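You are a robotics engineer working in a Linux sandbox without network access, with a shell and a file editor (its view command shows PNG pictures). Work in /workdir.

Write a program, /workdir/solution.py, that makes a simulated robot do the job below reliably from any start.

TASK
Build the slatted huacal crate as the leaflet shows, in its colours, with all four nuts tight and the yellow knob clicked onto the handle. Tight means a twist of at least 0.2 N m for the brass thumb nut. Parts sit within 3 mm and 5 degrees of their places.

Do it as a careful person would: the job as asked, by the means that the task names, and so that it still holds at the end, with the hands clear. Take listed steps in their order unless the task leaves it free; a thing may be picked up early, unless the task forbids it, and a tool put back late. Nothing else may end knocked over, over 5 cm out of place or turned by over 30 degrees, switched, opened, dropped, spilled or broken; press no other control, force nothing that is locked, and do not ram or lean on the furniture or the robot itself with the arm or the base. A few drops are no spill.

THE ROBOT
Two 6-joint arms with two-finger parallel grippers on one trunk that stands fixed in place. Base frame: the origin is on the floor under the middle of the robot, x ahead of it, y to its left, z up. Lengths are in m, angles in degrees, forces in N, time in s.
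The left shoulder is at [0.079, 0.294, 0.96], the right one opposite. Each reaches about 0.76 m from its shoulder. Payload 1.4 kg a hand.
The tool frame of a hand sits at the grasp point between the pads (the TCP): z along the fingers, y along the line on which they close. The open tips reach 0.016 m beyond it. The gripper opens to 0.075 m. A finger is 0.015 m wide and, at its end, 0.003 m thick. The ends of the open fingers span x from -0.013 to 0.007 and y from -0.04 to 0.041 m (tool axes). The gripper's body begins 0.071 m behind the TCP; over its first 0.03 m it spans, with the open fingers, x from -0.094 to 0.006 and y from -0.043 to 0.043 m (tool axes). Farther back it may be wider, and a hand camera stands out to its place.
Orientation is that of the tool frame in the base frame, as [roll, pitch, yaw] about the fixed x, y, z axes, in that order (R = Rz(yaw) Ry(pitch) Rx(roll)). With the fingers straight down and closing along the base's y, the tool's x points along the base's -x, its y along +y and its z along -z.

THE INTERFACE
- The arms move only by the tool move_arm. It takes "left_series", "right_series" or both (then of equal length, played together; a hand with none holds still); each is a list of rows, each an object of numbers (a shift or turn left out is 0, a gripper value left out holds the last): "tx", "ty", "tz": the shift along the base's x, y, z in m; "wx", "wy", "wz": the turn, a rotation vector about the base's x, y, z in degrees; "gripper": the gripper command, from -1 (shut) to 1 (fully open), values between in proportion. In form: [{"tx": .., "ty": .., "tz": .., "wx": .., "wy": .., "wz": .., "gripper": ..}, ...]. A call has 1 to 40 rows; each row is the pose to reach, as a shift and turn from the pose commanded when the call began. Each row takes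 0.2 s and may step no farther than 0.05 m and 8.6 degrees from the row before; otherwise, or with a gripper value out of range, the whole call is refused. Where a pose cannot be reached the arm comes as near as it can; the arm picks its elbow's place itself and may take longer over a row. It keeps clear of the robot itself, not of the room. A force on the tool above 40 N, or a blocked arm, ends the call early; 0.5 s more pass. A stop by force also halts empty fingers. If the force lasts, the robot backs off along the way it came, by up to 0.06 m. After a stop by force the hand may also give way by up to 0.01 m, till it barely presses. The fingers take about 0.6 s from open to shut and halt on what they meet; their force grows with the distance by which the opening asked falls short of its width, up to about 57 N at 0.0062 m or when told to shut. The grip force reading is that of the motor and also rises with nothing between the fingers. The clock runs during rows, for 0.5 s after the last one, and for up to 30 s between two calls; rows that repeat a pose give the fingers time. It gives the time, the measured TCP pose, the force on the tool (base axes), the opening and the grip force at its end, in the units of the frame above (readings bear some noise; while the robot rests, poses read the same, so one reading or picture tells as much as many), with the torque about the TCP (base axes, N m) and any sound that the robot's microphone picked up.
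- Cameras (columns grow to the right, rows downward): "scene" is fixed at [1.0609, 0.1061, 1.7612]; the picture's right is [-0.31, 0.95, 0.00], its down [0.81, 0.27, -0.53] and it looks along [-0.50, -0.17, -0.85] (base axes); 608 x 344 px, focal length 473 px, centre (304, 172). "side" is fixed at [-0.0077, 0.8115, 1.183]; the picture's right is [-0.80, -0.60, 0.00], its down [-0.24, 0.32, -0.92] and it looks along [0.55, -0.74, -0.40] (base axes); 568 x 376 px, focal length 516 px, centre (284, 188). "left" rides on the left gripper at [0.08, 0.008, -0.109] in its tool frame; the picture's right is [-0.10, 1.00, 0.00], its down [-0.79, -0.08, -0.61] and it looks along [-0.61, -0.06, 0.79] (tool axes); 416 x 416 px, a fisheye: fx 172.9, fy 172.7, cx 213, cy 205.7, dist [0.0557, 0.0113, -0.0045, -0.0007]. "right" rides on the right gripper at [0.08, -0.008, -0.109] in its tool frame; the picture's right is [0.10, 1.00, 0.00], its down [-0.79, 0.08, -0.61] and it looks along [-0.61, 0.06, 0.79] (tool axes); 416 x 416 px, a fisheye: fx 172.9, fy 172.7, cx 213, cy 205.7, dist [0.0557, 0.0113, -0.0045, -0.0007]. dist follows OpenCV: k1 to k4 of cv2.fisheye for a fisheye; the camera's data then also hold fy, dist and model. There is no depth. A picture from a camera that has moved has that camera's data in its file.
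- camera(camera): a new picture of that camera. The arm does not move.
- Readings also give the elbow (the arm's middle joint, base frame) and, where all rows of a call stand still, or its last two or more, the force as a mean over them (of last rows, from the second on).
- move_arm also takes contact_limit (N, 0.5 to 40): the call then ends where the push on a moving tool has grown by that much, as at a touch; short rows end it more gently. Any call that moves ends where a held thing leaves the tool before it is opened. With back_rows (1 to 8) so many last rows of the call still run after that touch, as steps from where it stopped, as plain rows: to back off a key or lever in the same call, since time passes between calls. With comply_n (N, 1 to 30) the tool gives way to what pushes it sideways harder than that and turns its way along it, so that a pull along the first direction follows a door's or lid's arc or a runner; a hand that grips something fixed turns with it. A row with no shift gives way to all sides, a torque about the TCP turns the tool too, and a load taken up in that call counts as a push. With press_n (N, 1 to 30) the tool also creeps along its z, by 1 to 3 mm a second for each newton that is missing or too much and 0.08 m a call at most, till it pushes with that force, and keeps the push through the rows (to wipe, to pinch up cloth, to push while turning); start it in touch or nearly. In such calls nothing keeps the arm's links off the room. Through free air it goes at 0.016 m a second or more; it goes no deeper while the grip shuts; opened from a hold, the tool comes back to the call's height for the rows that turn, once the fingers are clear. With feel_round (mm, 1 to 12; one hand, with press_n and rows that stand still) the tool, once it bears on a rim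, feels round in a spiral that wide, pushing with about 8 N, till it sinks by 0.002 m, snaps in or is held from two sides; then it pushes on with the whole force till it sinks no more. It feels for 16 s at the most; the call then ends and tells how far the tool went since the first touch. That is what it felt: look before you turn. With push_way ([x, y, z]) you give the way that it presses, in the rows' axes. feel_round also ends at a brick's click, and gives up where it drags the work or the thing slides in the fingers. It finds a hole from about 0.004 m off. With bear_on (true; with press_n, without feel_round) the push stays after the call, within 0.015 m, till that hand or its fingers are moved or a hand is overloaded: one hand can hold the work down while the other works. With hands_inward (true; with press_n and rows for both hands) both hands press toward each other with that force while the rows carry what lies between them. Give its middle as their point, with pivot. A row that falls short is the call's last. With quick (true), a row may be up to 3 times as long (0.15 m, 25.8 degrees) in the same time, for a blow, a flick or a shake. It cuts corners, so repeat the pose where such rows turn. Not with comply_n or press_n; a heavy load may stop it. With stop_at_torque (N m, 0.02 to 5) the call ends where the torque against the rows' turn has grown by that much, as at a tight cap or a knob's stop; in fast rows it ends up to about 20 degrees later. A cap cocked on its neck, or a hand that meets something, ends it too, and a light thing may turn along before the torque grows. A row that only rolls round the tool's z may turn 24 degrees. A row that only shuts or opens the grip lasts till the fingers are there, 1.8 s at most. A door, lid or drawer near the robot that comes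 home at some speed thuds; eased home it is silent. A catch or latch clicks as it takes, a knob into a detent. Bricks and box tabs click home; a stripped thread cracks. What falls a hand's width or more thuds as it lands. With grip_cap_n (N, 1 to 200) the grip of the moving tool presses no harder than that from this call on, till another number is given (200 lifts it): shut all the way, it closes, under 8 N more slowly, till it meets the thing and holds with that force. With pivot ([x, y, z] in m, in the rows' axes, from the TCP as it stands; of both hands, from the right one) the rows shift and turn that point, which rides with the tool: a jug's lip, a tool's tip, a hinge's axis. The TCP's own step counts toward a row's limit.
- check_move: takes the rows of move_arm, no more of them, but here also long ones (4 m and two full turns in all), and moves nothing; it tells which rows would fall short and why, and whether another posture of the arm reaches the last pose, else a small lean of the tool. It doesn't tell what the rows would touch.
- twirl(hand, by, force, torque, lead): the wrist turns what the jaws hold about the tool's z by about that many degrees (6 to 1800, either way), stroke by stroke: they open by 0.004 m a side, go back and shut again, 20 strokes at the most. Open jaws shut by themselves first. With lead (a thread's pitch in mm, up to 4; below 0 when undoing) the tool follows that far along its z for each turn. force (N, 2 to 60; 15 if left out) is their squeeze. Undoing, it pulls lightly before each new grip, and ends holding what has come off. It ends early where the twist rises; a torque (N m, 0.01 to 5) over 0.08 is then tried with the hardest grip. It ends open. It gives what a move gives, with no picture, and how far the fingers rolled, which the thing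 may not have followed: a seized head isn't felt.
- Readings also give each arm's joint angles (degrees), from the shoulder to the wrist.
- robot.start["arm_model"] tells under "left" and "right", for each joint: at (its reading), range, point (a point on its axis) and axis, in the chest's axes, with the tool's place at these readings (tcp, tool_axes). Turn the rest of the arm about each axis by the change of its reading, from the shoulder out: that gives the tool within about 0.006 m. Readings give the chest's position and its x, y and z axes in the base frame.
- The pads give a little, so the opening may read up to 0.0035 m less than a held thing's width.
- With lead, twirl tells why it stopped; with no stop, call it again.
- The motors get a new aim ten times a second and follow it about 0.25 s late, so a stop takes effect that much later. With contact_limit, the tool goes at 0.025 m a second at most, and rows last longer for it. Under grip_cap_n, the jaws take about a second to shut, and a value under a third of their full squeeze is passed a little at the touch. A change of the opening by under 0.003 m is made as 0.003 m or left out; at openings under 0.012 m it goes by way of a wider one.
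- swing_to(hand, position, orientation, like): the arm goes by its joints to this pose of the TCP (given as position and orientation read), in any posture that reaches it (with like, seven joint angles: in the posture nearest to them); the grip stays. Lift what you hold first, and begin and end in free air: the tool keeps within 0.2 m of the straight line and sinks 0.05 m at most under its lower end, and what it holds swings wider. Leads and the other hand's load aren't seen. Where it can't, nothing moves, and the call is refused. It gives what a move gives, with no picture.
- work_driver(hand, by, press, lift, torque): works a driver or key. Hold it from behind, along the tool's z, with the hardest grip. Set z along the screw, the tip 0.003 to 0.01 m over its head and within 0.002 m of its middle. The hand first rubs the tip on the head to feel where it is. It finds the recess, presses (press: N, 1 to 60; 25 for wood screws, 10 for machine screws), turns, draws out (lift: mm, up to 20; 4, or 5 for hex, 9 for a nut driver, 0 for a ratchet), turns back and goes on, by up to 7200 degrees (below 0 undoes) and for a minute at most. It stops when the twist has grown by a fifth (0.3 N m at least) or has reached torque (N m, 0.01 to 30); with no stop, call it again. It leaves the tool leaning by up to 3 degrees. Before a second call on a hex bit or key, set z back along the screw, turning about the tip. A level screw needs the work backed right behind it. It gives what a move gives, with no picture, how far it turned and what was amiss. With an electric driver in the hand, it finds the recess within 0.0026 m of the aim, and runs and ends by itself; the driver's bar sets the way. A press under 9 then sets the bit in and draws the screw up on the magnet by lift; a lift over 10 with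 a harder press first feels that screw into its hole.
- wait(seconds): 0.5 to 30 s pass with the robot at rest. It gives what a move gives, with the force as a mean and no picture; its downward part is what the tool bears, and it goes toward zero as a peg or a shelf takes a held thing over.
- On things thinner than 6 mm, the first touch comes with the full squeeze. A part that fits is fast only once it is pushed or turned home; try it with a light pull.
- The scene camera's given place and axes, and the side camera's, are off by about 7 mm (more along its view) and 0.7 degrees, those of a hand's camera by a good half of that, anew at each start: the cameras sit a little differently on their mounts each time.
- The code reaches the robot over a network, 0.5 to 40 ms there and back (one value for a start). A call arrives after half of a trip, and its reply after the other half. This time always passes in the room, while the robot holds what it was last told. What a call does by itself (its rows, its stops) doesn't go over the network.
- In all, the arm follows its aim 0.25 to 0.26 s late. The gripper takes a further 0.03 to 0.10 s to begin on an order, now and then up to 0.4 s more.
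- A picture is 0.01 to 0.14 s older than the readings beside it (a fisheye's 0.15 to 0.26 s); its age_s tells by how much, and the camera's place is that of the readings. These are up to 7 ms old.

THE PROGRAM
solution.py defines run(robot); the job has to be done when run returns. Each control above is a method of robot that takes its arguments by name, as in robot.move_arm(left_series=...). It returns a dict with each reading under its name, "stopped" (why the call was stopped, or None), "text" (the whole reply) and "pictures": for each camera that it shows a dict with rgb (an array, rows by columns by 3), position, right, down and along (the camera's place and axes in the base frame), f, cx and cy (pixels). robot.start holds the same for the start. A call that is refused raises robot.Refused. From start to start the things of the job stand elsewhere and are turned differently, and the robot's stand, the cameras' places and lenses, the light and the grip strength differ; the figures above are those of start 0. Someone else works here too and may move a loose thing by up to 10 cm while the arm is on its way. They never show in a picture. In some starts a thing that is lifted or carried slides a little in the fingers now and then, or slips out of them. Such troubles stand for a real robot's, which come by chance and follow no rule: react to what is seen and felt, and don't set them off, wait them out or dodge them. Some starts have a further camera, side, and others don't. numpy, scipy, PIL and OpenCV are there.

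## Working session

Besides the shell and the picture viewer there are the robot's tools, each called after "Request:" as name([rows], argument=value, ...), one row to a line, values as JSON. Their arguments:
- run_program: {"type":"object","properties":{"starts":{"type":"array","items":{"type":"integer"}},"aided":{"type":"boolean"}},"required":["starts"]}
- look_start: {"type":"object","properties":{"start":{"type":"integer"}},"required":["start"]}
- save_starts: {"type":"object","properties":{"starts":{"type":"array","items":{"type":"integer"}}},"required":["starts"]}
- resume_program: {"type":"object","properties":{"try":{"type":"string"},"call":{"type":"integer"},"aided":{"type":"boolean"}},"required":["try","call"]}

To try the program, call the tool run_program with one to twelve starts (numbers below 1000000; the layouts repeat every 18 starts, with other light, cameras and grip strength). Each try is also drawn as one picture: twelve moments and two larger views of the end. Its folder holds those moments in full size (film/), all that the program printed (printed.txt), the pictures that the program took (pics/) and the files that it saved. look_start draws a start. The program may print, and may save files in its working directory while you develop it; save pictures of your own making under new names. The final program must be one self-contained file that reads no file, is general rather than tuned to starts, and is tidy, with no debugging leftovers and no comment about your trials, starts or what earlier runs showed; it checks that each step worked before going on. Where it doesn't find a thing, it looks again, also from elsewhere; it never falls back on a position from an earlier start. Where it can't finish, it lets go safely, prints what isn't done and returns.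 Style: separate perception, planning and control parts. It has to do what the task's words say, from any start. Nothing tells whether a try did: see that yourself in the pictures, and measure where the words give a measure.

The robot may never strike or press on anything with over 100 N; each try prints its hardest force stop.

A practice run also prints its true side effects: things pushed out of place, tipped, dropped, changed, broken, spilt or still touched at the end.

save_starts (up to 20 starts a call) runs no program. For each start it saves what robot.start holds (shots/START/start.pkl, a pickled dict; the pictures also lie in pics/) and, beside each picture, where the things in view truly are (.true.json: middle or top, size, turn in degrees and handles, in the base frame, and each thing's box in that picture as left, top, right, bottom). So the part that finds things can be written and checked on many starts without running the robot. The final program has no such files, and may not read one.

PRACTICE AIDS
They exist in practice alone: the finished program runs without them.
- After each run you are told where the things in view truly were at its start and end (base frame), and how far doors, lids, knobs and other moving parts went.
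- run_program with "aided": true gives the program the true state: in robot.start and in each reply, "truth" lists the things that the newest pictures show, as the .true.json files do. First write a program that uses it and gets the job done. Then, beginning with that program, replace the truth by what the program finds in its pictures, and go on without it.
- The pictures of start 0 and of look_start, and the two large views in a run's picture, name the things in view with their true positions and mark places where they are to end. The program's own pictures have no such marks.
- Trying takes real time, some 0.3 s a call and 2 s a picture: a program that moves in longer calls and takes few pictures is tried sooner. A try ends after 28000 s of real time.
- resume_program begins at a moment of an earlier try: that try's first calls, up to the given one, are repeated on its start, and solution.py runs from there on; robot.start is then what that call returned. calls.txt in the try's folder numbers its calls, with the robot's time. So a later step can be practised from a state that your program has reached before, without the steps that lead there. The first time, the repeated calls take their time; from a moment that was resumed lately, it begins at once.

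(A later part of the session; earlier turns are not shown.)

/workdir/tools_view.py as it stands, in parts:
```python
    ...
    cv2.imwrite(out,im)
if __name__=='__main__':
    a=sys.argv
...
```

Request:
run_program(starts=[1,5,3,10], aided=true)

```text
start 1: the program ran to its end; ended at 28 s after 33 calls; force stops 0; side effects: none; picture: runs/004_start1/film.png
truly, at the start (base frame, m): huacal floor middle [0.43, -0.036, 0.803], turned -88.0 degrees; short slat middle [0.547, -0.049, 0.747], turned 89.0 degrees; short slat middle [0.527, -0.292, 0.747], turned -6.0 degrees; red slat middle [0.596, 0.294, 0.747], turned -1.0 degrees; red slat middle [0.511, 0.118, 0.747], turned -179.0 degrees; short slat middle [0.515, -0.205, 0.747], turned -24.0 degrees; short slat middle [0.558, -0.47, 0.747], turned 23.0 degrees; white slat middle [0.241, -0.002, 0.747], turned 87.0 degrees; white slat middle [0.346, 0.318, 0.747], turned 7.0 degrees; short slat middle [0.303, -0.457, 0.747], turned -104.0 degrees; short slat middle [0.542, -0.593, 0.747], turned 32.0 degrees; green slat middle [0.515, 0.412, 0.747], turned 4.0 degrees; green slat middle [0.413, 0.236, 0.747], turned -1.0 degrees; blue handle end middle [0.276, -0.273, 0.773], turned 146.0 degrees; blue handle end middle [0.381, -0.306, 0.773], turned -83.0 degrees; wooden handle rod middle [0.309, -0.051, 0.758], turned -180.0 degrees
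truly, at the end (base frame, m): huacal floor middle [0.43, -0.036, 0.803], turned -88.0 degrees; short slat middle [0.547, -0.049, 0.747], turned 89.0 degrees; short slat middle [0.527, -0.292, 0.747], turned -6.0 degrees; red slat middle [0.596, 0.294, 0.747], turned -1.0 degrees; red slat middle [0.511, 0.118, 0.747], turned -179.0 degrees; short slat middle [0.515, -0.205, 0.747], turned -24.0 degrees; short slat middle [0.558, -0.47, 0.747], turned 23.0 degrees; white slat middle [0.241, -0.002, 0.747], turned 87.0 degrees; white slat middle [0.346, 0.318, 0.747], turned 7.0 degrees; short slat middle [0.303, -0.457, 0.747], turned -104.0 degrees; short slat middle [0.542, -0.593, 0.747], turned 32.0 degrees; green slat middle [0.515, 0.412, 0.747], turned 4.0 degrees; green slat middle [0.413, 0.236, 0.747], turned -1.0 degrees; blue handle end middle [0.276, -0.273, 0.773], turned 146.0 degrees; blue handle end middle [0.381, -0.306, 0.773], turned -83.0 degrees; wooden handle rod middle [0.309, -0.051, 0.758], turned -180.0 degrees
_top_z': [0.74, 0.867]}, {'name': 'short slat', 'centre': [0.547, -0.049, 0.747], 'size': [0.15, 0.022, 0.014], 'yaw': 89.0, 'tilt': 0, 'foot_top_z': [0.74, 0.754]}]
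sync 1 t 0.8 pos [0.3429 0.2611 0.9653] err [0.  0.3 0. ] [-0.   0.   0.1] dq [ 0.07 -0.01  0.01 -0.   -0.   -0.03] F [-0.3, -0.9, 0.6] w 0.075
 2 t 3.1 pos [0.5015 0.0254 1.0026] err [1.5 1.4 2.6] [-0.3  0.1 -0. ] dq [ 0.39 -0.08 -0.47  0.48  0.51 -0.09] F [-0.6, 0.1, 0.5] w 0.075
 4 t 4.4 pos [ 0.6191 -0.0059  1.0037] err [-0.9  0.1  3.7] [-0.2 -0.1  0. ] dq [-0.03 -0.45  0.05  0.2  -0.02 -0.12] F [-1.5, 0.9, 0.4] w 0.075
 6 t 7.0 pos [0.6003 0.1229 1.0204] err [ 0.3 -1.1  0.4] [ 0.1  0.  -0. ] dq [-0.14 -0.   -0.22  0.3  -0.1   0.14] F [0.5, -0.2, -0.5] w 0.075
 8 t 10.1 pos [0.3294 0.015  0.9301] err [-0.6  1.   0.1] [-0.2  0.   0.2] dq [ 0.09 -0.38  0.5  -0.26  0.1  -0.18] F [-1.0, 0.4, -0.1] w 0.075
 10 t 11.3 pos [0.3791 0.0655 0.9193] err [-0.9  1.5 -0.7] [0.  0.3 0.1] dq [ 0.18 -0.11  0.2   0.16  0.22  0.03] F [1.7, -2.6, -1.0] w 0.075
 12 t 12.6 pos [ 0.3788 -0.0337  0.9209] err [-1.2  2.3  0.9] [ 0.1 -0.1  0.4] dq [ 0.01 -0.56  0.56  0.02 -0.26 -0.24] F [1.3, -0.5, 1.5] w 0.075
 14 t 14.2 pos [ 0.3308 -0.0851  0.9212] err [0.8 0.9 1.2] [-0.3  0.  -0.4] dq [ 0.24 -0.44  0.46 -0.46  0.41  0.63] F [-1.4, 2.4, -0.6] w 0.075
 16 t 16.9 pos [0.3111 0.041  0.9002] err [ 1.1 -3.   0.2] [-0.1 -0.   0.2] dq [-0.16  0.53 -0.79  0.14  0.   -0.37] F [0.5, -1.4, -0.2] w 0.075
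 18 t 18.5 pos [0.3803 0.023  0.8993] err [ 0.3 -1.  -0.7] [ 0.3 -0.  -0.2] dq [-0.19  0.4  -0.46  0.31 -0.23  0.14] F [0.8, -0.1, 0.0] w 0.075
 20 t 21.1 pos [0.2803 0.0145 0.9016] err [0.3 0.5 1.6] [-0.2 -0.4 -0.2] dq [-0.   -0.49  0.29 -0.22 -0.16  0.2 ] F [-0.6, 0.3, -0.1] w 0.075
 22 t 22.8 pos [0.3283 0.0624 0.899 ] err [-1.7 -1.6 -1. ] [ 0.3  0.2 -0.2] dq [-0.43  0.37 -0.27  0.35 -0.13 -0.27] F [1.3, -0.7, -0.4] w 0.075
 24 t 24.8 pos [0.4288 0.0634 0.8984] err [-1.2 -0.6 -1.6] [ 0.5 -0.1  0.4] dq [-0.42  0.23  0.03  0.08 -0.81 -0.42] F [-0.3, -0.3, 0.4] w 0.075
 28 t 25.8 pos [0.4286 0.0631 0.8983] err [-1.4 -0.9 -1.7] [0.2 0.1 0.1] dq [-0.32  0.17  0.11 -0.01 -0.38 -0.25] F [0.7, -0.3, -0.1] w 0.05
 30 t 26.7 pos [0.4275 0.0634 0.8976] err [-2.5 -0.6 -2.4] [0.4 0.3 0.1] dq [-0.39  0.23  0.05  0.35 -0.44 -0.33] F [-0.1, 0.4, 0.0] w 0.0221
 32 t 27.7 pos [0.4282 0.063  0.8978] err [-1.8 -1.  -2.2] [0.2 0.1 0. ] dq [-0.33  0.13  0.29 -0.19 -0.29 -0.25] F [-0.2, -0.3, -0.3] w 0.0
end 1798443457.97773 27.871156930923462

start 5: the program ran to its end; ended at 27 s after 33 calls; force stops 0; side effects: none; picture: runs/004_start5/film.png
truly, at the start (base frame, m): huacal floor middle [0.507, -0.003, 0.803], turned -88.0 degrees; short slat middle [0.544, -0.148, 0.747], turned 3.0 degrees; short slat middle [0.524, -0.22, 0.747], turned 2.0 degrees; red slat middle [0.507, 0.352, 0.747], turned 8.0 degrees; red slat middle [0.502, 0.158, 0.747], turned 177.0 degrees; short slat middle [0.584, -0.315, 0.747], turned -19.0 degrees; short slat middle [0.587, -0.385, 0.747], turned 176.0 degrees; white slat middle [0.515, 0.221, 0.747], turned 5.0 degrees; white slat middle [0.298, 0.423, 0.747], turned 95.0 degrees; short slat middle [0.383, -0.469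, 0.747], turned -67.0 degrees; short slat middle [0.551, -0.45, 0.747], turned 7.0 degrees; green slat middle [0.5, 0.443, 0.747], turned -5.0 degrees; green slat middle [0.51, 0.272, 0.747], turned 1.0 degrees; blue handle end middle [0.353, -0.309, 0.773], turned 160.0 degrees; blue handle end middle [0.295, -0.152, 0.773], turned -91.0 degrees; wooden handle rod middle [0.393, -0.006, 0.758], turned -180.0 degrees
truly, at the end (base frame, m): huacal floor middle [0.507, -0.003, 0.803], turned -88.0 degrees; short slat middle [0.544, -0.148, 0.747], turned 3.0 degrees; short slat middle [0.524, -0.22, 0.747], turned 2.0 degrees; red slat middle [0.507, 0.352, 0.747], turned 8.0 degrees; red slat middle [0.502, 0.158, 0.747], turned 177.0 degrees; short slat middle [0.584, -0.315, 0.747], turned -19.0 degrees; short slat middle [0.587, -0.385, 0.747], turned 176.0 degrees; white slat middle [0.515, 0.221, 0.747], turned 5.0 degrees; white slat middle [0.298, 0.423, 0.747], turned 95.0 degrees; short slat middle [0.383, -0.469, 0.747], turned -67.0 degrees; short slat middle [0.551, -0.45, 0.747], turned 7.0 degrees; green slat middle [0.5, 0.443, 0.747], turned -5.0 degrees; green slat middle [0.51, 0.272, 0.747], turned 1.0 degrees; blue handle end middle [0.353, -0.309, 0.773], turned 160.0 degrees; blue handle end middle [0.295, -0.152, 0.773], turned -91.0 degrees; wooden handle rod middle [0.393, -0.006, 0.758], turned -180.0 degrees
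 'foot_top_z': [0.74, 0.867]}, {'name': 'short slat', 'centre': [0.544, -0.148, 0.747], 'size': [0.15, 0.022, 0.014], 'yaw': 3.0, 'tilt': 0, 'foot_top_z': [0.74, 0.754]}]
sync 1 t 0.8 pos [0.3464 0.3082 0.965 ] err [ 0.  -0.1  0. ] [0. 0. 0.] dq [-0.02 -0.    0.   -0.   -0.   -0.02] F [-0.2, -0.5, 0.3] w 0.0749
 2 t 3.1 pos [0.5002 0.0582 1.0026] err [0.2 1.2 2.6] [-0.2 -0.1  0.1] dq [ 0.16 -0.31 -0.07  0.17  0.07 -0.08] F [-0.5, -0.8, 1.7] w 0.0749
 4 t 4.4 pos [0.6181 0.029  1.0003] err [-1.9  2.   0.3] [0.1 0.1 0.3] dq [ 0.   -0.54  0.69 -0.04 -0.3   0.01] F [-0.7, -0.2, 0.3] w 0.0749
 6 t 6.9 pos [0.6004 0.158  1.0237] err [0.4 1.  3.7] [ 0.2 -0.3 -0. ] dq [ 0.13 -0.39 -0.34  0.61  0.13  0.27] F [0.2, 0.1, 1.2] w 0.0749
 8 t 10.0 pos [0.4064 0.0461 0.9317] err [-0.6 -0.9  1.7] [-0.5 -0.2  0.1] dq [-0.02 -0.44  0.33 -0.32  0.28 -0.19] F [-2.2, 1.4, -1.5] w 0.0749
 10 t 11.1 pos [0.456  0.0975 0.9164] err [-1.   0.5 -3.6] [ 0.2  0.5 -0.3] dq [ 0.06  0.32  0.23 -0.07  0.23  0.28] F [1.3, -0.7, 0.8] w 0.0749
 12 t 12.4 pos [0.4555 0.001  0.9184] err [-1.5  4.  -1.6] [0.1 0.1 0.3] dq [ 0.26 -0.66  1.33 -0.57 -0.03 -0.03] F [-0.1, 0.2, 0.2] w 0.0749
 14 t 14.0 pos [ 0.4054 -0.0523  0.9229] err [-1.6  0.7  2.9] [-0.3 -0.3 -0.2] dq [-0.08 -0.88  0.88 -0.41  0.04  0.07] F [-1.1, 0.9, 0.1] w 0.0749
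 16 t 16.7 pos [0.3893 0.0764 0.8989] err [ 2.3 -0.6 -1.1] [-0.1 -0.2  0.2] dq [ 0.1   0.35 -0.28 -0.3  -0.09 -0.13] F [1.5, -0.3, 0.5] w 0.0749
 18 t 18.2 pos [0.4589 0.0573 0.8993] err [ 1.9  0.3 -0.7] [ 0.1 -0.2 -0.3] dq [ 0.13  0.35 -0.37  0.05  0.06  0.46] F [0.2, -0.1, 1.1] w 0.0749
 20 t 20.7 pos [0.3576 0.0472 0.9007] err [0.6 0.2 0.7] [-0.3 -0.4 -0.3] dq [ 0.05 -0.42  0.45 -0.53  0.01  0.35] F [-0.2, -0.7, -1.1] w 0.0749
 22 t 22.4 pos [0.4072 0.0966 0.8991] err [ 0.2 -0.4 -0.9] [ 0.2  0.7 -0.1] dq [ 0.05  0.78 -1.01  0.92  0.2   0.12] F [0.5, 0.1, 0.5] w 0.0749
 24 t 24.4 pos [0.5073 0.098  0.9032] err [0.3 1.  3.2] [ 0.  -0.2  0.3] dq [ 0.05 -0.35 -0.16  0.36 -0.24 -0.09] F [0.0, -0.9, -0.1] w 0.0749
 28 t 25.3 pos [0.5075 0.0979 0.9022] err [0.5 0.9 2.2] [ 0.1 -0.4  0. ] dq [ 0.04 -0.36  0.2  -0.21 -0.2   0.18] F [0.2, 0.2, 0.5] w 0.0499
 30 t 26.2 pos [0.5075 0.0979 0.902 ] err [0.5 0.9 2. ] [-0.1 -0.3  0.1] dq [ 0.09 -0.31  0.12 -0.11 -0.07  0.05] F [-1.1, 1.1, 0.1] w 0.0221
 32 t 27.1 pos [0.5078 0.0974 0.9022] err [0.8 0.4 2.2] [-0.2 -0.5  0. ] dq [ 0.07 -0.36  0.25 -0.41 -0.04  0.07] F [-0.3, -0.6, 0.4] w 0.0
end 1798443458.7503796 28.408749103546143

start 3: the program ran to its end; ended at 28 s after 33 calls; force stops 0; side effects: none; picture: runs/004_start3/film.png
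truly, at the start (base frame, m): huacal floor middle [0.47, 0.098, 0.803], turned -93.0 degrees; short slat middle [0.606, 0.126, 0.747], turned -80.0 degrees; short slat middle [0.563, -0.045, 0.747], turned 177.0 degrees; red slat middle [0.536, 0.447, 0.747], turned -15.0 degrees; red slat middle [0.619, 0.3, 0.747], turned 7.0 degrees; short slat middle [0.501, -0.11, 0.747], turned 166.0 degrees; short slat middle [0.524, -0.175, 0.747], turned -7.0 degrees; white slat middle [0.246, 0.254, 0.747], turned 82.0 degrees; white slat middle [0.565, 0.625, 0.747], turned -13.0 degrees; short slat middle [0.479, -0.226, 0.747], turned 0.0 degrees; short slat middle [0.503, -0.387, 0.747], turned -123.0 degrees; green slat middle [0.478, 0.537, 0.747], turned 1.0 degrees; green slat middle [0.472, 0.373, 0.747], turned 0.0 degrees; blue handle end middle [0.351, -0.366, 0.773], turned 31.0 degrees; blue handle end middle [0.311, -0.095, 0.773], turned -94.0 degrees; wooden handle rod middle [0.325, 0.178, 0.758], turned 174.0 degrees
truly, at the end (base frame, m): huacal floor middle [0.47, 0.098, 0.803], turned -93.0 degrees; short slat middle [0.606, 0.126, 0.747], turned -80.0 degrees; short slat middle [0.563, -0.045, 0.747], turned 177.0 degrees; red slat middle [0.536, 0.447, 0.747], turned -15.0 degrees; red slat middle [0.619, 0.3, 0.747], turned 7.0 degrees; short slat middle [0.501, -0.11, 0.747], turned 166.0 degrees; short slat middle [0.524, -0.175, 0.747], turned -7.0 degrees; white slat middle [0.246, 0.254, 0.747], turned 82.0 degrees; white slat middle [0.565, 0.625, 0.747], turned -13.0 degrees; short slat middle [0.479, -0.226, 0.747], turned 0.0 degrees; short slat middle [0.503, -0.387, 0.747], turned -123.0 degrees; green slat middle [0.478, 0.537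, 0.747], turned 1.0 degrees; green slat middle [0.472, 0.373, 0.747], turned 0.0 degrees; blue handle end middle [0.351, -0.366, 0.773], turned 31.0 degrees; blue handle end middle [0.311, -0.095, 0.773], turned -94.0 degrees; wooden handle rod middle [0.325, 0.178, 0.758], turned 174.0 degrees
: [0.74, 0.867]}, {'name': 'short slat', 'centre': [0.606, 0.126, 0.747], 'size': [0.15, 0.022, 0.014], 'yaw': -80.0, 'tilt': 0, 'foot_top_z': [0.74, 0.754]}]
sync 1 t 0.8 pos [0.2433 0.3086 0.9959] err [ 0.  -0.1  0. ] [0. 0. 0.] dq [-0.03 -0.    0.   -0.    0.   -0.03] F [0.4, -0.7, 0.0] w 0.0749
 2 t 3.1 pos [0.4992 0.1609 1.0028] err [-0.8  2.9  2.8] [-0.2 -0.1  0.5] dq [ 0.29 -0.6   0.12  0.27 -0.14 -0.26] F [-2.5, 0.7, -0.4] w 0.0749
 4 t 4.4 pos [0.618  0.1284 1.0006] err [-2.   0.4  0.6] [0.1 0.2 0.1] dq [-0.07 -0.45  0.33  0.32 -0.18  0.05] F [-0.5, 0.5, 0.4] w 0.0749
 6 t 7.0 pos [0.5999 0.2571 1.0226] err [-0.1 -0.9  2.6] [ 0.2 -0.3 -0. ] dq [-0.11 -0.29 -0.05  0.07 -0.07  0.13] F [0.1, -0.2, 1.0] w 0.0749
 8 t 10.2 pos [0.3694 0.147  0.9311] err [-0.6 -1.   1.1] [-0.7 -0.4  0.2] dq [ 0.01 -0.65  0.61 -0.64  0.34 -0.29] F [0.1, 0.6, -0.1] w 0.0749
 10 t 11.3 pos [0.4195 0.1978 0.9189] err [-0.5 -0.2 -1.1] [ 0.3  0.4 -0. ] dq [-0.16  0.35 -0.29  0.43 -0.27 -0.04] F [-0.2, 0.2, -0.8] w 0.0749
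 12 t 12.7 pos [0.4186 0.0995 0.9205] err [-1.4  1.5  0.5] [ 0.2 -0.   0.5] dq [-0.06 -0.43  0.37  0.07 -0.47 -0.37] F [1.4, 0.1, 0.2] w 0.0749
 14 t 14.2 pos [0.3704 0.0487 0.9201] err [0.4 0.7 0.1] [-0.1 -0.2 -0.4] dq [ 0.15 -0.27  0.4  -0.47  0.19  0.48] F [0.8, -0.3, 0.3] w 0.0749
 16 t 17.0 pos [0.3507 0.1778 0.9013] err [ 0.7 -0.2  1.3] [-0.  -0.5  0.3] dq [-0.08 -0.34  0.12 -0.29 -0.24 -0.35] F [-0.5, 0.0, 0.3] w 0.0749
 18 t 18.5 pos [0.4197 0.1589 0.9006] err [-0.3  0.9  0.6] [ 0.5 -0.  -0.4] dq [-0.06 -0.01 -0.23  0.52 -0.32  0.48] F [-0.2, 1.4, 0.2] w 0.0749
 20 t 21.1 pos [0.3199 0.1473 0.9002] err [-0.1 -0.7  0.2] [-0.4  0.1  0. ] dq [ 0.08 -0.04  0.02 -0.07  0.4   0.08] F [0.1, -0.1, -0.6] w 0.0749
 22 t 22.8 pos [0.3695 0.1972 0.8995] err [-0.5 -0.8 -0.5] [-0.1  0.4 -0.4] dq [-0.02  0.24 -0.2   0.22  0.32  0.29] F [-0.2, -1.0, 0.1] w 0.0749
 24 t 24.8 pos [0.4695 0.1986 0.9021] err [-0.5  0.6  2.1] [ 0.4 -0.2  0.2] dq [-0.15 -0.35 -0.05  0.33 -0.53 -0.03] F [-0.7, -0.7, 0.2] w 0.0749
 28 t 25.8 pos [0.4696 0.1986 0.9021] err [-0.4  0.6  2.1] [ 0.2 -0.1  0.3] dq [-0.09 -0.34 -0.06  0.33 -0.43 -0.14] F [-1.5, 0.2, -0.3] w 0.0502
 30 t 26.8 pos [0.4699 0.1984 0.9023] err [-0.1  0.4  2.3] [ 0.2 -0.2  0.2] dq [-0.09 -0.35 -0.05  0.22 -0.37 -0.06] F [-0.5, 0.1, 0.0] w 0.022
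 32 t 27.7 pos [0.4702 0.1981 0.9019] err [0.2 0.1 1.9] [ 0.2 -0.3  0.2] dq [-0.13 -0.29  0.04 -0.02 -0.4  -0.08] F [0.5, -0.4, 0.8] w 0.0
end 1798443459.0174885 28.3971586227417

start 10: the program ran to its end; ended at 28 s after 33 calls; force stops 0; side effects: none; picture: runs/004_start10/film.png
truly, at the start (base frame, m): huacal floor middle [0.485, 0.043, 0.803], turned -172.0 degrees; short slat middle [0.537, -0.123, 0.747], turned -4.0 degrees; short slat middle [0.544, -0.169, 0.747], turned 2.0 degrees; red slat middle [0.268, 0.395, 0.747], turned -96.0 degrees; red slat middle [0.487, 0.208, 0.747], turned -7.0 degrees; short slat middle [0.522, -0.22, 0.747], turned 4.0 degrees; short slat middle [0.548, -0.297, 0.747], turned 173.0 degrees; white slat middle [0.426, 0.266, 0.747], turned -3.0 degrees; white slat middle [0.473, 0.409, 0.747], turned -8.0 degrees; short slat middle [0.301, -0.437, 0.747], turned 16.0 degrees; short slat middle [0.663, -0.381, 0.747], turned -3.0 degrees; green slat middle [0.477, 0.579, 0.747], turned 127.0 degrees; green slat middle [0.426, 0.328, 0.747], turned -7.0 degrees; blue handle end middle [0.342, -0.188, 0.773], turned 131.0 degrees; blue handle end middle [0.305, -0.319, 0.773], turned 148.0 degrees; wooden handle rod middle [0.311, 0.098, 0.758], turned -177.0 degrees
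truly, at the end (base frame, m): huacal floor middle [0.485, 0.043, 0.803], turned -172.0 degrees; short slat middle [0.537, -0.123, 0.747], turned -4.0 degrees; short slat middle [0.544, -0.169, 0.747], turned 2.0 degrees; red slat middle [0.268, 0.395, 0.747], turned -96.0 degrees; red slat middle [0.487, 0.208, 0.747], turned -7.0 degrees; short slat middle [0.522, -0.22, 0.747], turned 4.0 degrees; short slat middle [0.548, -0.297, 0.747], turned 173.0 degrees; white slat middle [0.426, 0.266, 0.747], turned -3.0 degrees; white slat middle [0.473, 0.409, 0.747], turned -8.0 degrees; short slat middle [0.301, -0.437, 0.747], turned 16.0 degrees; short slat middle [0.663, -0.381, 0.747], turned -3.0 degrees; green slat middle [0.477, 0.579, 0.747], turned 127.0 degrees; green slat middle [0.426, 0.328, 0.747], turned -7.0 degrees; blue handle end middle [0.342, -0.188, 0.773], turned 131.0 degrees; blue handle end middle [0.305, -0.319, 0.773], turned 148.0 degrees; wooden handle rod middle [0.311, 0.098, 0.758], turned -177.0 degrees
74, 0.867]}, {'name': 'short slat', 'centre': [0.537, -0.123, 0.747], 'size': [0.15, 0.022, 0.014], 'yaw': -4.0, 'tilt': 0, 'foot_top_z': [0.74, 0.754]}]
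sync 1 t 0.8 pos [0.3147 0.2372 0.966 ] err [0.  0.1 0. ] [ 0.  -0.   0.1] dq [ 0.03 -0.01  0.01 -0.    0.   -0.07] F [0.1, 0.7, 0.5] w 0.0749
 2 t 3.1 pos [0.499  0.1041 1.003 ] err [-1.   1.1  3. ] [-0.3 -0.   0.3] dq [ 0.08 -0.49 -0.07  0.46 -0.04 -0.3 ] F [-0.4, 0.2, 0.1] w 0.0749
 4 t 4.5 pos [0.6172 0.0718 1.0001] err [-2.8 -1.2  0.1] [-0.   0.   0.2] dq [-0.34 -0.44  0.64 -0.2  -0.52 -0.17] F [-1.9, 1.3, 0.1] w 0.0749
 6 t 7.1 pos [0.6012 0.203  1.0233] err [1.2 0.  3.3] [ 0.3 -0.2  0.1] dq [-0.06 -0.28 -0.51  0.76 -0.2   0.29] F [-0.5, -0.2, 0.7] w 0.0749
 8 t 10.3 pos [0.3852 0.092  0.933 ] err [ 0.2 -1.   3. ] [-0.3 -0.2  0.1] dq [-0.04 -0.22 -0.35  0.27  0.1  -0.22] F [0.3, 0.6, -0.9] w 0.0749
 10 t 11.5 pos [0.4357 0.1429 0.9179] err [ 0.7 -0.1 -2.1] [ 0.1  0.4 -0.1] dq [ 0.05  0.57 -0.35  0.18  0.09  0.12] F [2.9, -0.6, 0.0] w 0.0749
 12 t 12.9 pos [0.4342 0.0456 0.9196] err [-0.8  2.6 -0.4] [0.3 0.3 0.4] dq [ 0.15 -0.15  0.14  0.39 -0.22 -0.1 ] F [-2.6, 1.0, 0.2] w 0.0749
 14 t 14.5 pos [ 0.3845 -0.0077  0.9213] err [-0.5 -0.7  1.3] [-0.5 -0.2 -0.6] dq [-0.   -0.53  0.6  -0.7   0.39  0.45] F [1.4, -0.5, -0.3] w 0.0749
 16 t 17.3 pos [0.3668 0.1214 0.9012] err [ 1.8 -1.6  1.2] [-0.  -0.4  0.2] dq [-0.15  0.11 -0.42 -0.08 -0.23 -0.3 ] F [0.4, 0.8, 0.7] w 0.0749
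 18 t 18.9 pos [0.4355 0.102  0.9028] err [ 0.5 -1.   2.8] [ 0.1 -0.4 -0.1] dq [-0.22 -0.24 -0.27  0.19 -0.29  0.07] F [0.4, 0.1, 0.2] w 0.0749
 20 t 21.5 pos [0.3343 0.0923 0.9005] err [-0.7 -0.7  0.5] [-0.3 -0.1 -0. ] dq [-0.06 -0.3   0.3  -0.25  0.2  -0.06] F [0.0, 0.0, -1.2] w 0.0749
 22 t 23.3 pos [0.383  0.1418 0.8982] err [-2.  -1.2 -1.8] [ 0.2  0.6 -0.6] dq [-0.27  0.33 -0.06  0.24  0.15  0.35] F [1.1, -0.4, -0.1] w 0.0749
 24 t 25.3 pos [0.4841 0.1432 0.9018] err [-0.9  0.2  1.8] [ 0.1 -0.1  0.2] dq [-0.09 -0.37  0.1   0.21 -0.24 -0.14] F [-1.9, 0.2, 0.1] w 0.0749
 28 t 26.4 pos [0.484  0.1429 0.9019] err [-1.  -0.1  1.9] [ 0.  -0.2  0.2] dq [-0.15 -0.43  0.2   0.07 -0.29 -0.17] F [0.0, -0.8, 1.1] w 0.0499
 30 t 27.4 pos [0.4844 0.1427 0.9021] err [-0.6 -0.3  2.1] [ 0.  -0.3  0.2] dq [-0.16 -0.41  0.18 -0.02 -0.32 -0.17] F [0.1, 0.7, 0.0] w 0.0218
 32 t 28.3 pos [0.4839 0.1428 0.9005] err [-1.1 -0.2  0.5] [ 0.  -0.2  0.2] dq [-0.17 -0.32  0.4  -0.24 -0.3  -0.19] F [-0.4, 0.0, 0.1] w 0.0
end 1798443458.8961172 28.43228006362915
```

```bash
cd /workdir; ls runs/004_start1/pics | grep png | tr '\n' ' '; cat > tmp/mont.py <<'E'
import sys,cv2,numpy as np
def mont(files,out,cols=3,s=1.5,box=None):
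    ims=[]
    for f in files:
        im=cv2.imread(f) if isinstance(f,str) else f
        if box: im=im[box[1]:box[3],box[0]:box[2]]
        im=cv2.resize(im,None,fx=s,fy=s,interpolation=cv2.INTER_CUBIC)
        if isinstance(f,str): cv2.putText(im,f.split('/')[-1][:-4],(3,14),0,.5,(0,255,255),1)
        ims.append(im)
    h=max(i.shape[0] for i in ims); w=max(i.shape[1] for i in ims)
    ims=[cv2.copyMakeBorder(i,0,h-i.shape[0],0,w-i.shape[1],0) for i in ims]
    while len(ims)%cols: ims.append(ims[0]*0)
    cv2.imwrite(out,np.vstack([np.hstack(ims[i:i+cols]) for i in range(0,len(ims),cols)]))
if __name__=='__main__':
    a=sys.argv; box=None
    if a[4].count(',')==3: box=[int(x) for x in a[4].split(',')]; a.pop(4)
    mont(a[4:],a[1],int(a[2]),float(a[3]),box)
E
python3 tmp/mont.py tmp/a.png 4 1.1 runs/004_start1/pics/0{03,05,07,09,11,13,15,17,19,21,23,25}_left.png
```

```text
000_left.png 000_right.png 000_scene.png 000_side.png 003_left.png 005_left.png 008_left.png 010_left.png 012_left.png 015_left.png 017_left.png 019_left.png 022_left.png 024_left.png 026_left.png 029_left.png 030_scene.png 031_side.png 033_left.png 035_left.png 037_left.png [ WARN:0@0.039] global loadsave.cpp:275 findDecoder imread_('runs/004_start1/pics/007_left.png'): can't open/read file: check file path/integrity
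Traceback (most recent call last):
  File "/workdir/tmp/mont.py", line 17, in <module>
    mont(a[4:],a[1],int(a[2]),float(a[3]),box)
    ~~~~^^^^^^^^^^^^^^^^^^^^^^^^^^^^^^^^^^^^^^
  File "/workdir/tmp/mont.py", line 7, in mont
    im=cv2.resize(im,None,fx=s,fy=s,interpolation=cv2.INTER_CUBIC)
cv2.error: OpenCV(4.12.0) /io/opencv/modules/imgproc/src/resize.cpp:4208: error: (-215:Assertion failed) !ssize.empty() in function 'resize'
```

View /workdir/tmp/a.png

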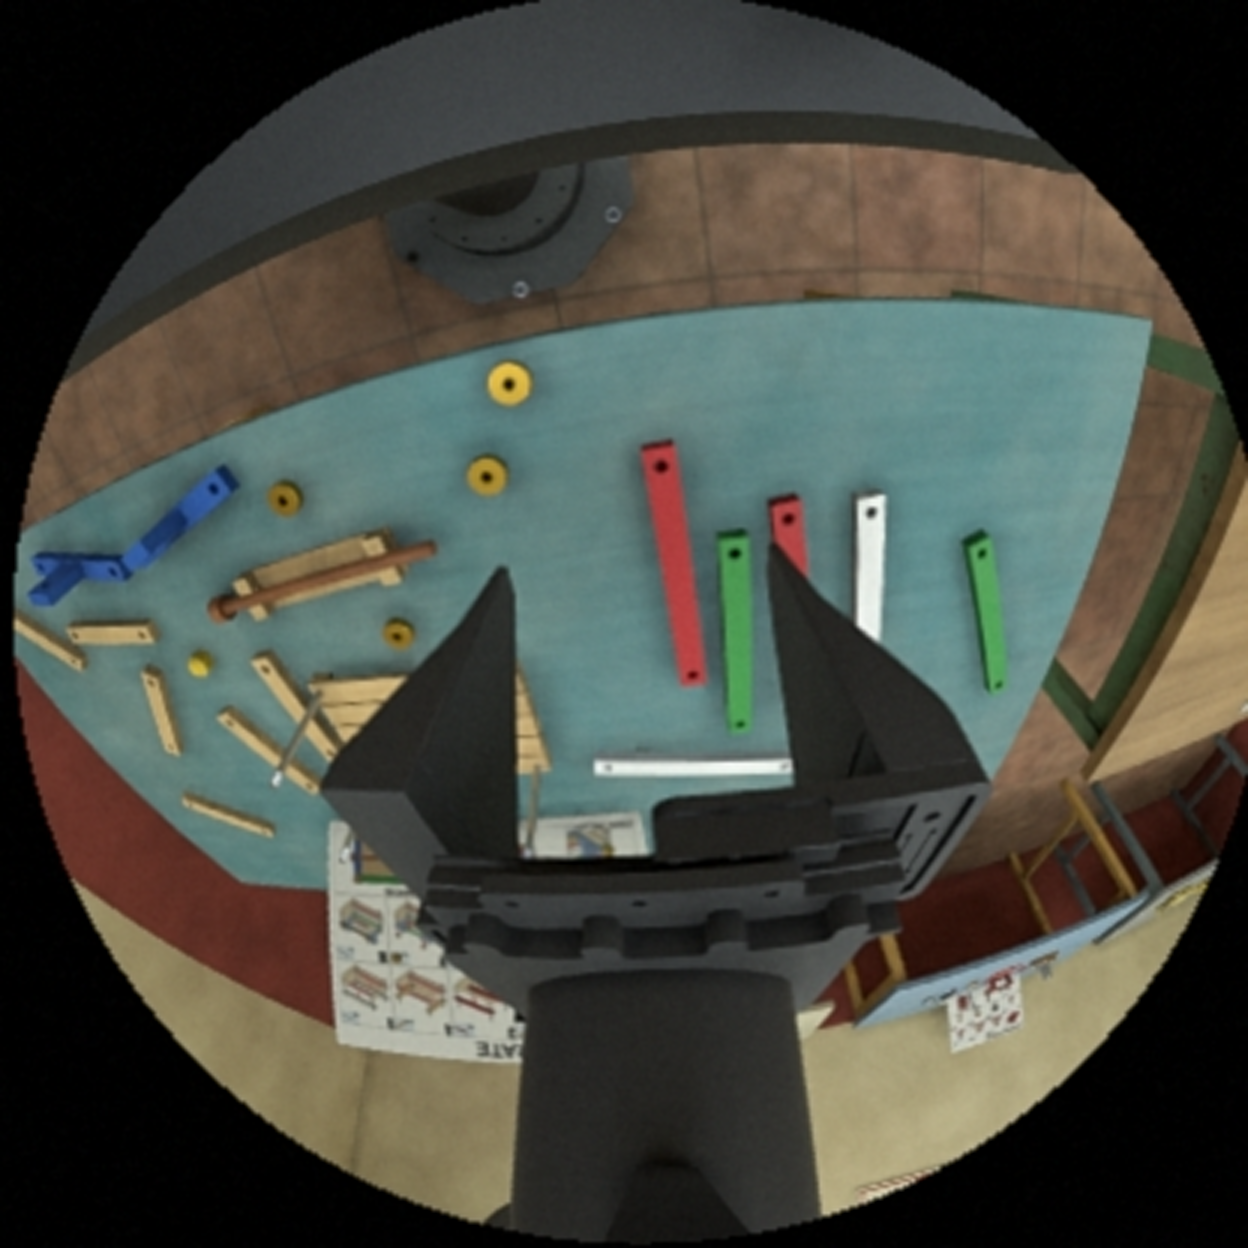

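```bash
cd /workdir; python3 tmp/mont.py tmp/a.png 4 1.1 $(ls runs/004_start1/pics/*_left.png | sed -n '2,9p;11,13p;15p'); ls runs/004_start1/ runs/004_start1/pics | tr '\n' ' ' | cut -c1-600; head -12 runs/004_start1/calls.txt
```

```text
runs/004_start1/: calls.txt film film.png log.pkl pics printed.txt solution.py  runs/004_start1/pics: 000_left.json 000_left.png 000_right.json 000_right.png 000_scene.json 000_scene.png 000_side.json 000_side.png 003_left.json 003_left.png 005_left.json 005_left.png 008_left.json 008_left.png 010_left.json 010_left.png 012_left.json 012_left.png 015_left.json 015_left.png 017_left.json 017_left.png 019_left.json 019_left.png 022_left.json 022_left.png 024_left.json 024_left.png 026_left.json 026_left.png 029_left.json 029_left.png 030_scene.json 030_scene.png 031_side.json 031_side.png 033_le
1 0.8 s swing_to
2 3.1 s move_arm
3 3.1 s camera
4 4.4 s move_arm
5 4.5 s camera
6 7.0 s move_arm
7 7.0 s camera
8 10.1 s move_arm
9 10.2 s camera
10 11.3 s move_arm
11 11.3 s camera
12 12.6 s move_arm
```

View /workdir/tmp/a.png

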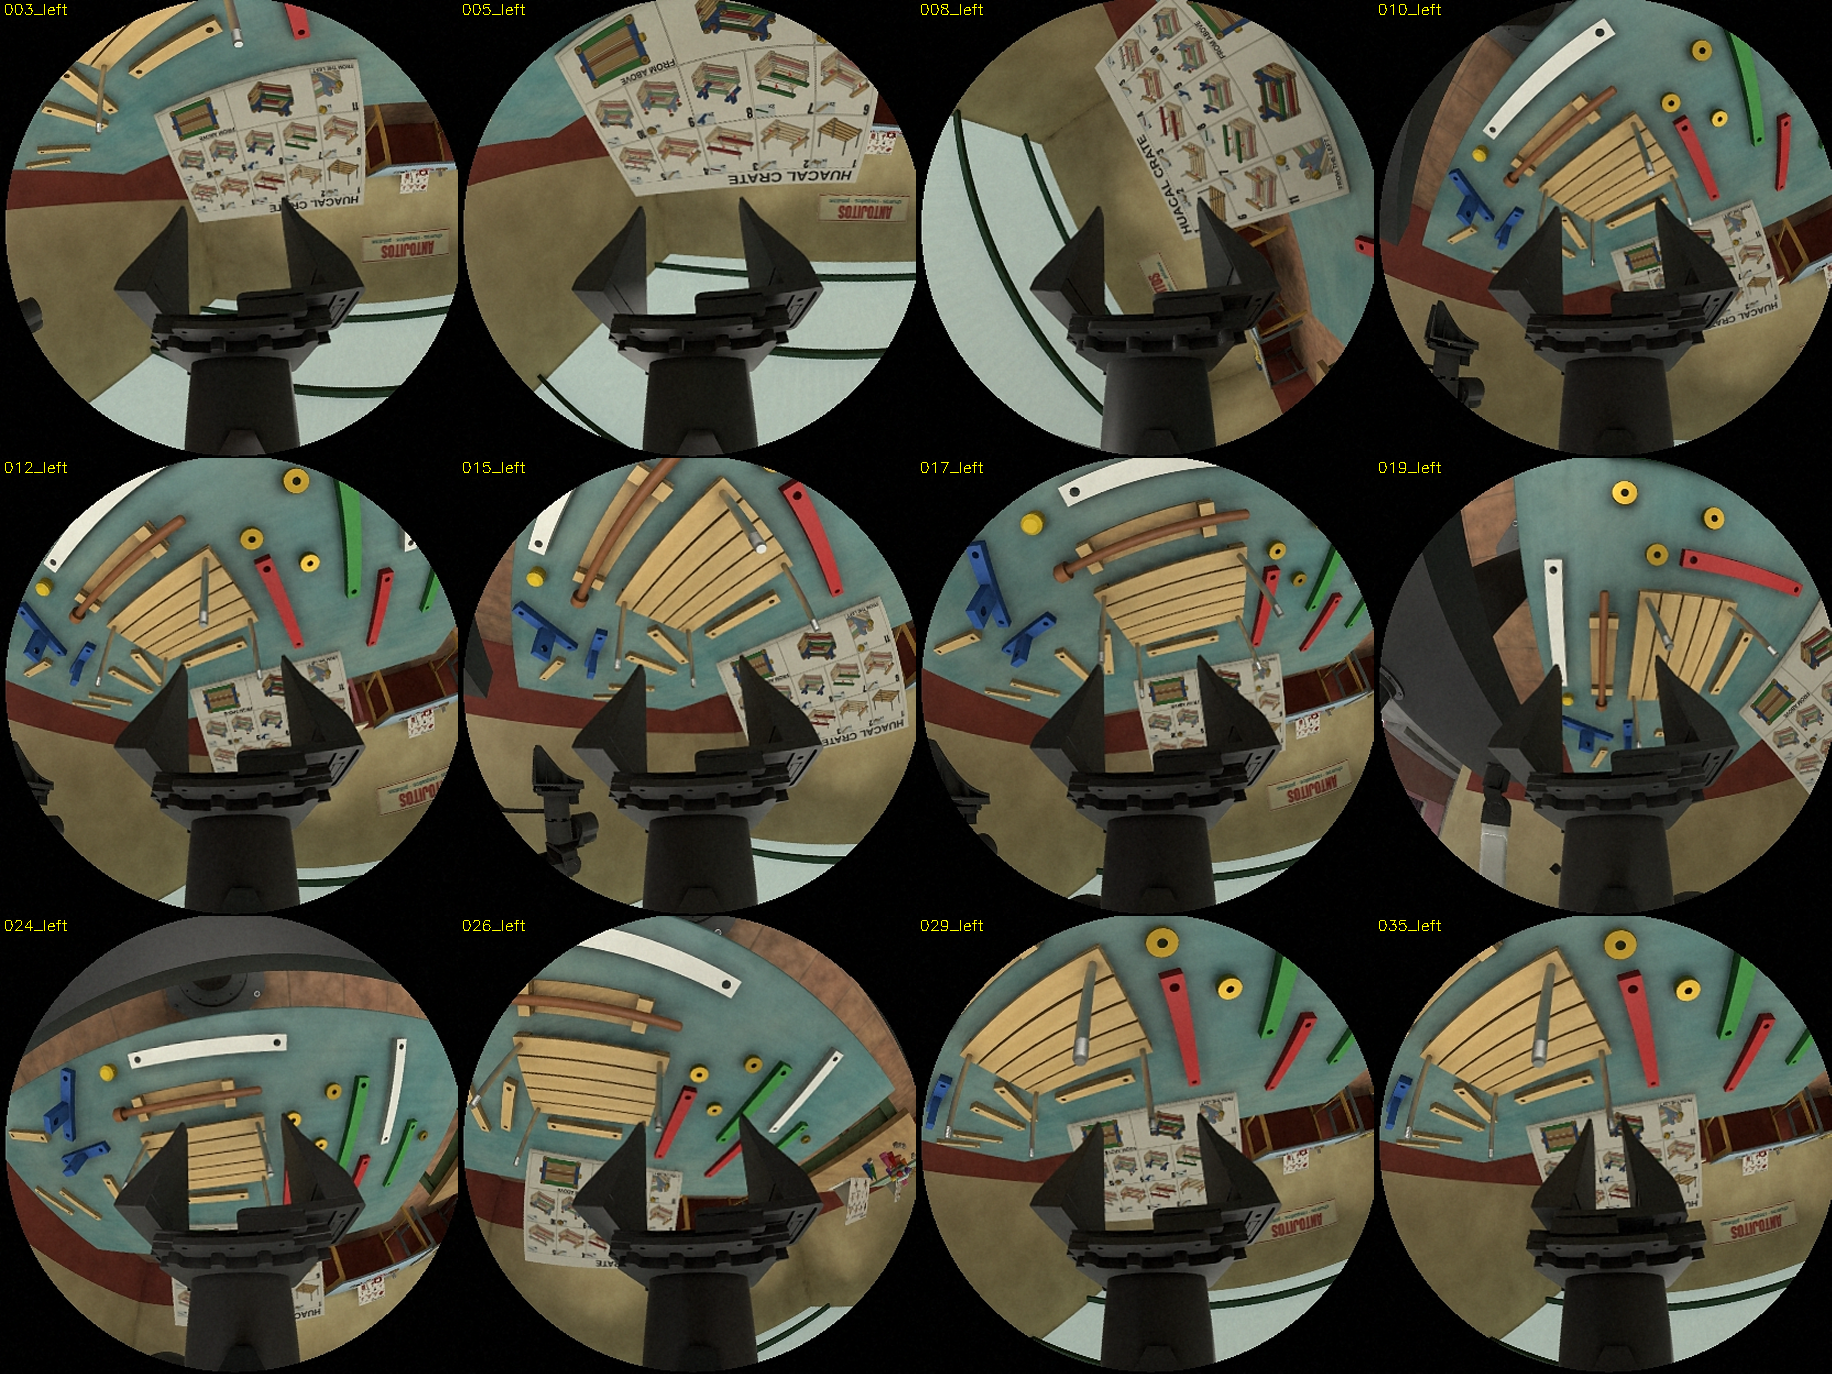

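```bash
cd /workdir; cat > tmp/rect.py <<'E'
import cv2,json,numpy as np
def rect(path,uv,fov=30,size=600,flip=False):
    j=json.load(open(path[:-4]+'.json')); im=cv2.imread(path)
    K=np.array([[j['f'],0,j['cx']],[0,j['fy'],j['cy']],[0,0,1]]); D=np.array(j['dist'])
    p=cv2.fisheye.undistortPoints(np.array([[uv]],float),K,D)[0,0]; z=np.r_[p,1]; z/=np.linalg.norm(z)
    x=np.cross([0,1,0],z); x/=np.linalg.norm(x); y=np.cross(z,x)
    if flip: x,y=-x,-y
    f=size/2/np.tan(np.radians(fov/2))
    m1,m2=cv2.fisheye.initUndistortRectifyMap(K,D,np.array([x,y,z]),np.array([[f,0,size/2],[0,f,size/2],[0,0,1]]),(size,size),cv2.CV_32FC1)
    return cv2.remap(im,m1,m2,cv2.INTER_CUBIC)
E
python3 -c "
import sys; sys.path.insert(0,'tmp')
from rect import *; from mont import mont
r='runs/004_start1/pics/'
mont([rect(r+'005_left.png',(230,90),100,900,True),rect(r+'008_left.png',(275,100),85,900,True)],'tmp/a.png',2,1)
mont([rect(r+'029_left.png',(147,110),25,450),rect(r+'015_left.png',(272,75),25,450),rect(r+'029_left.png',(220,27),25,450),rect(r+'017_left.png',(101,60),25,450),rect(r+'015_left.png',(115,115),30,450),rect(r+'015_left.png',(190,30),40,450),rect(r+'029_left.png',(230,65),25,450),rect(r+'017_left.png',(60,120),40,450)],'tmp/b.png',4,1)
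"
```

```text
(no output)
```

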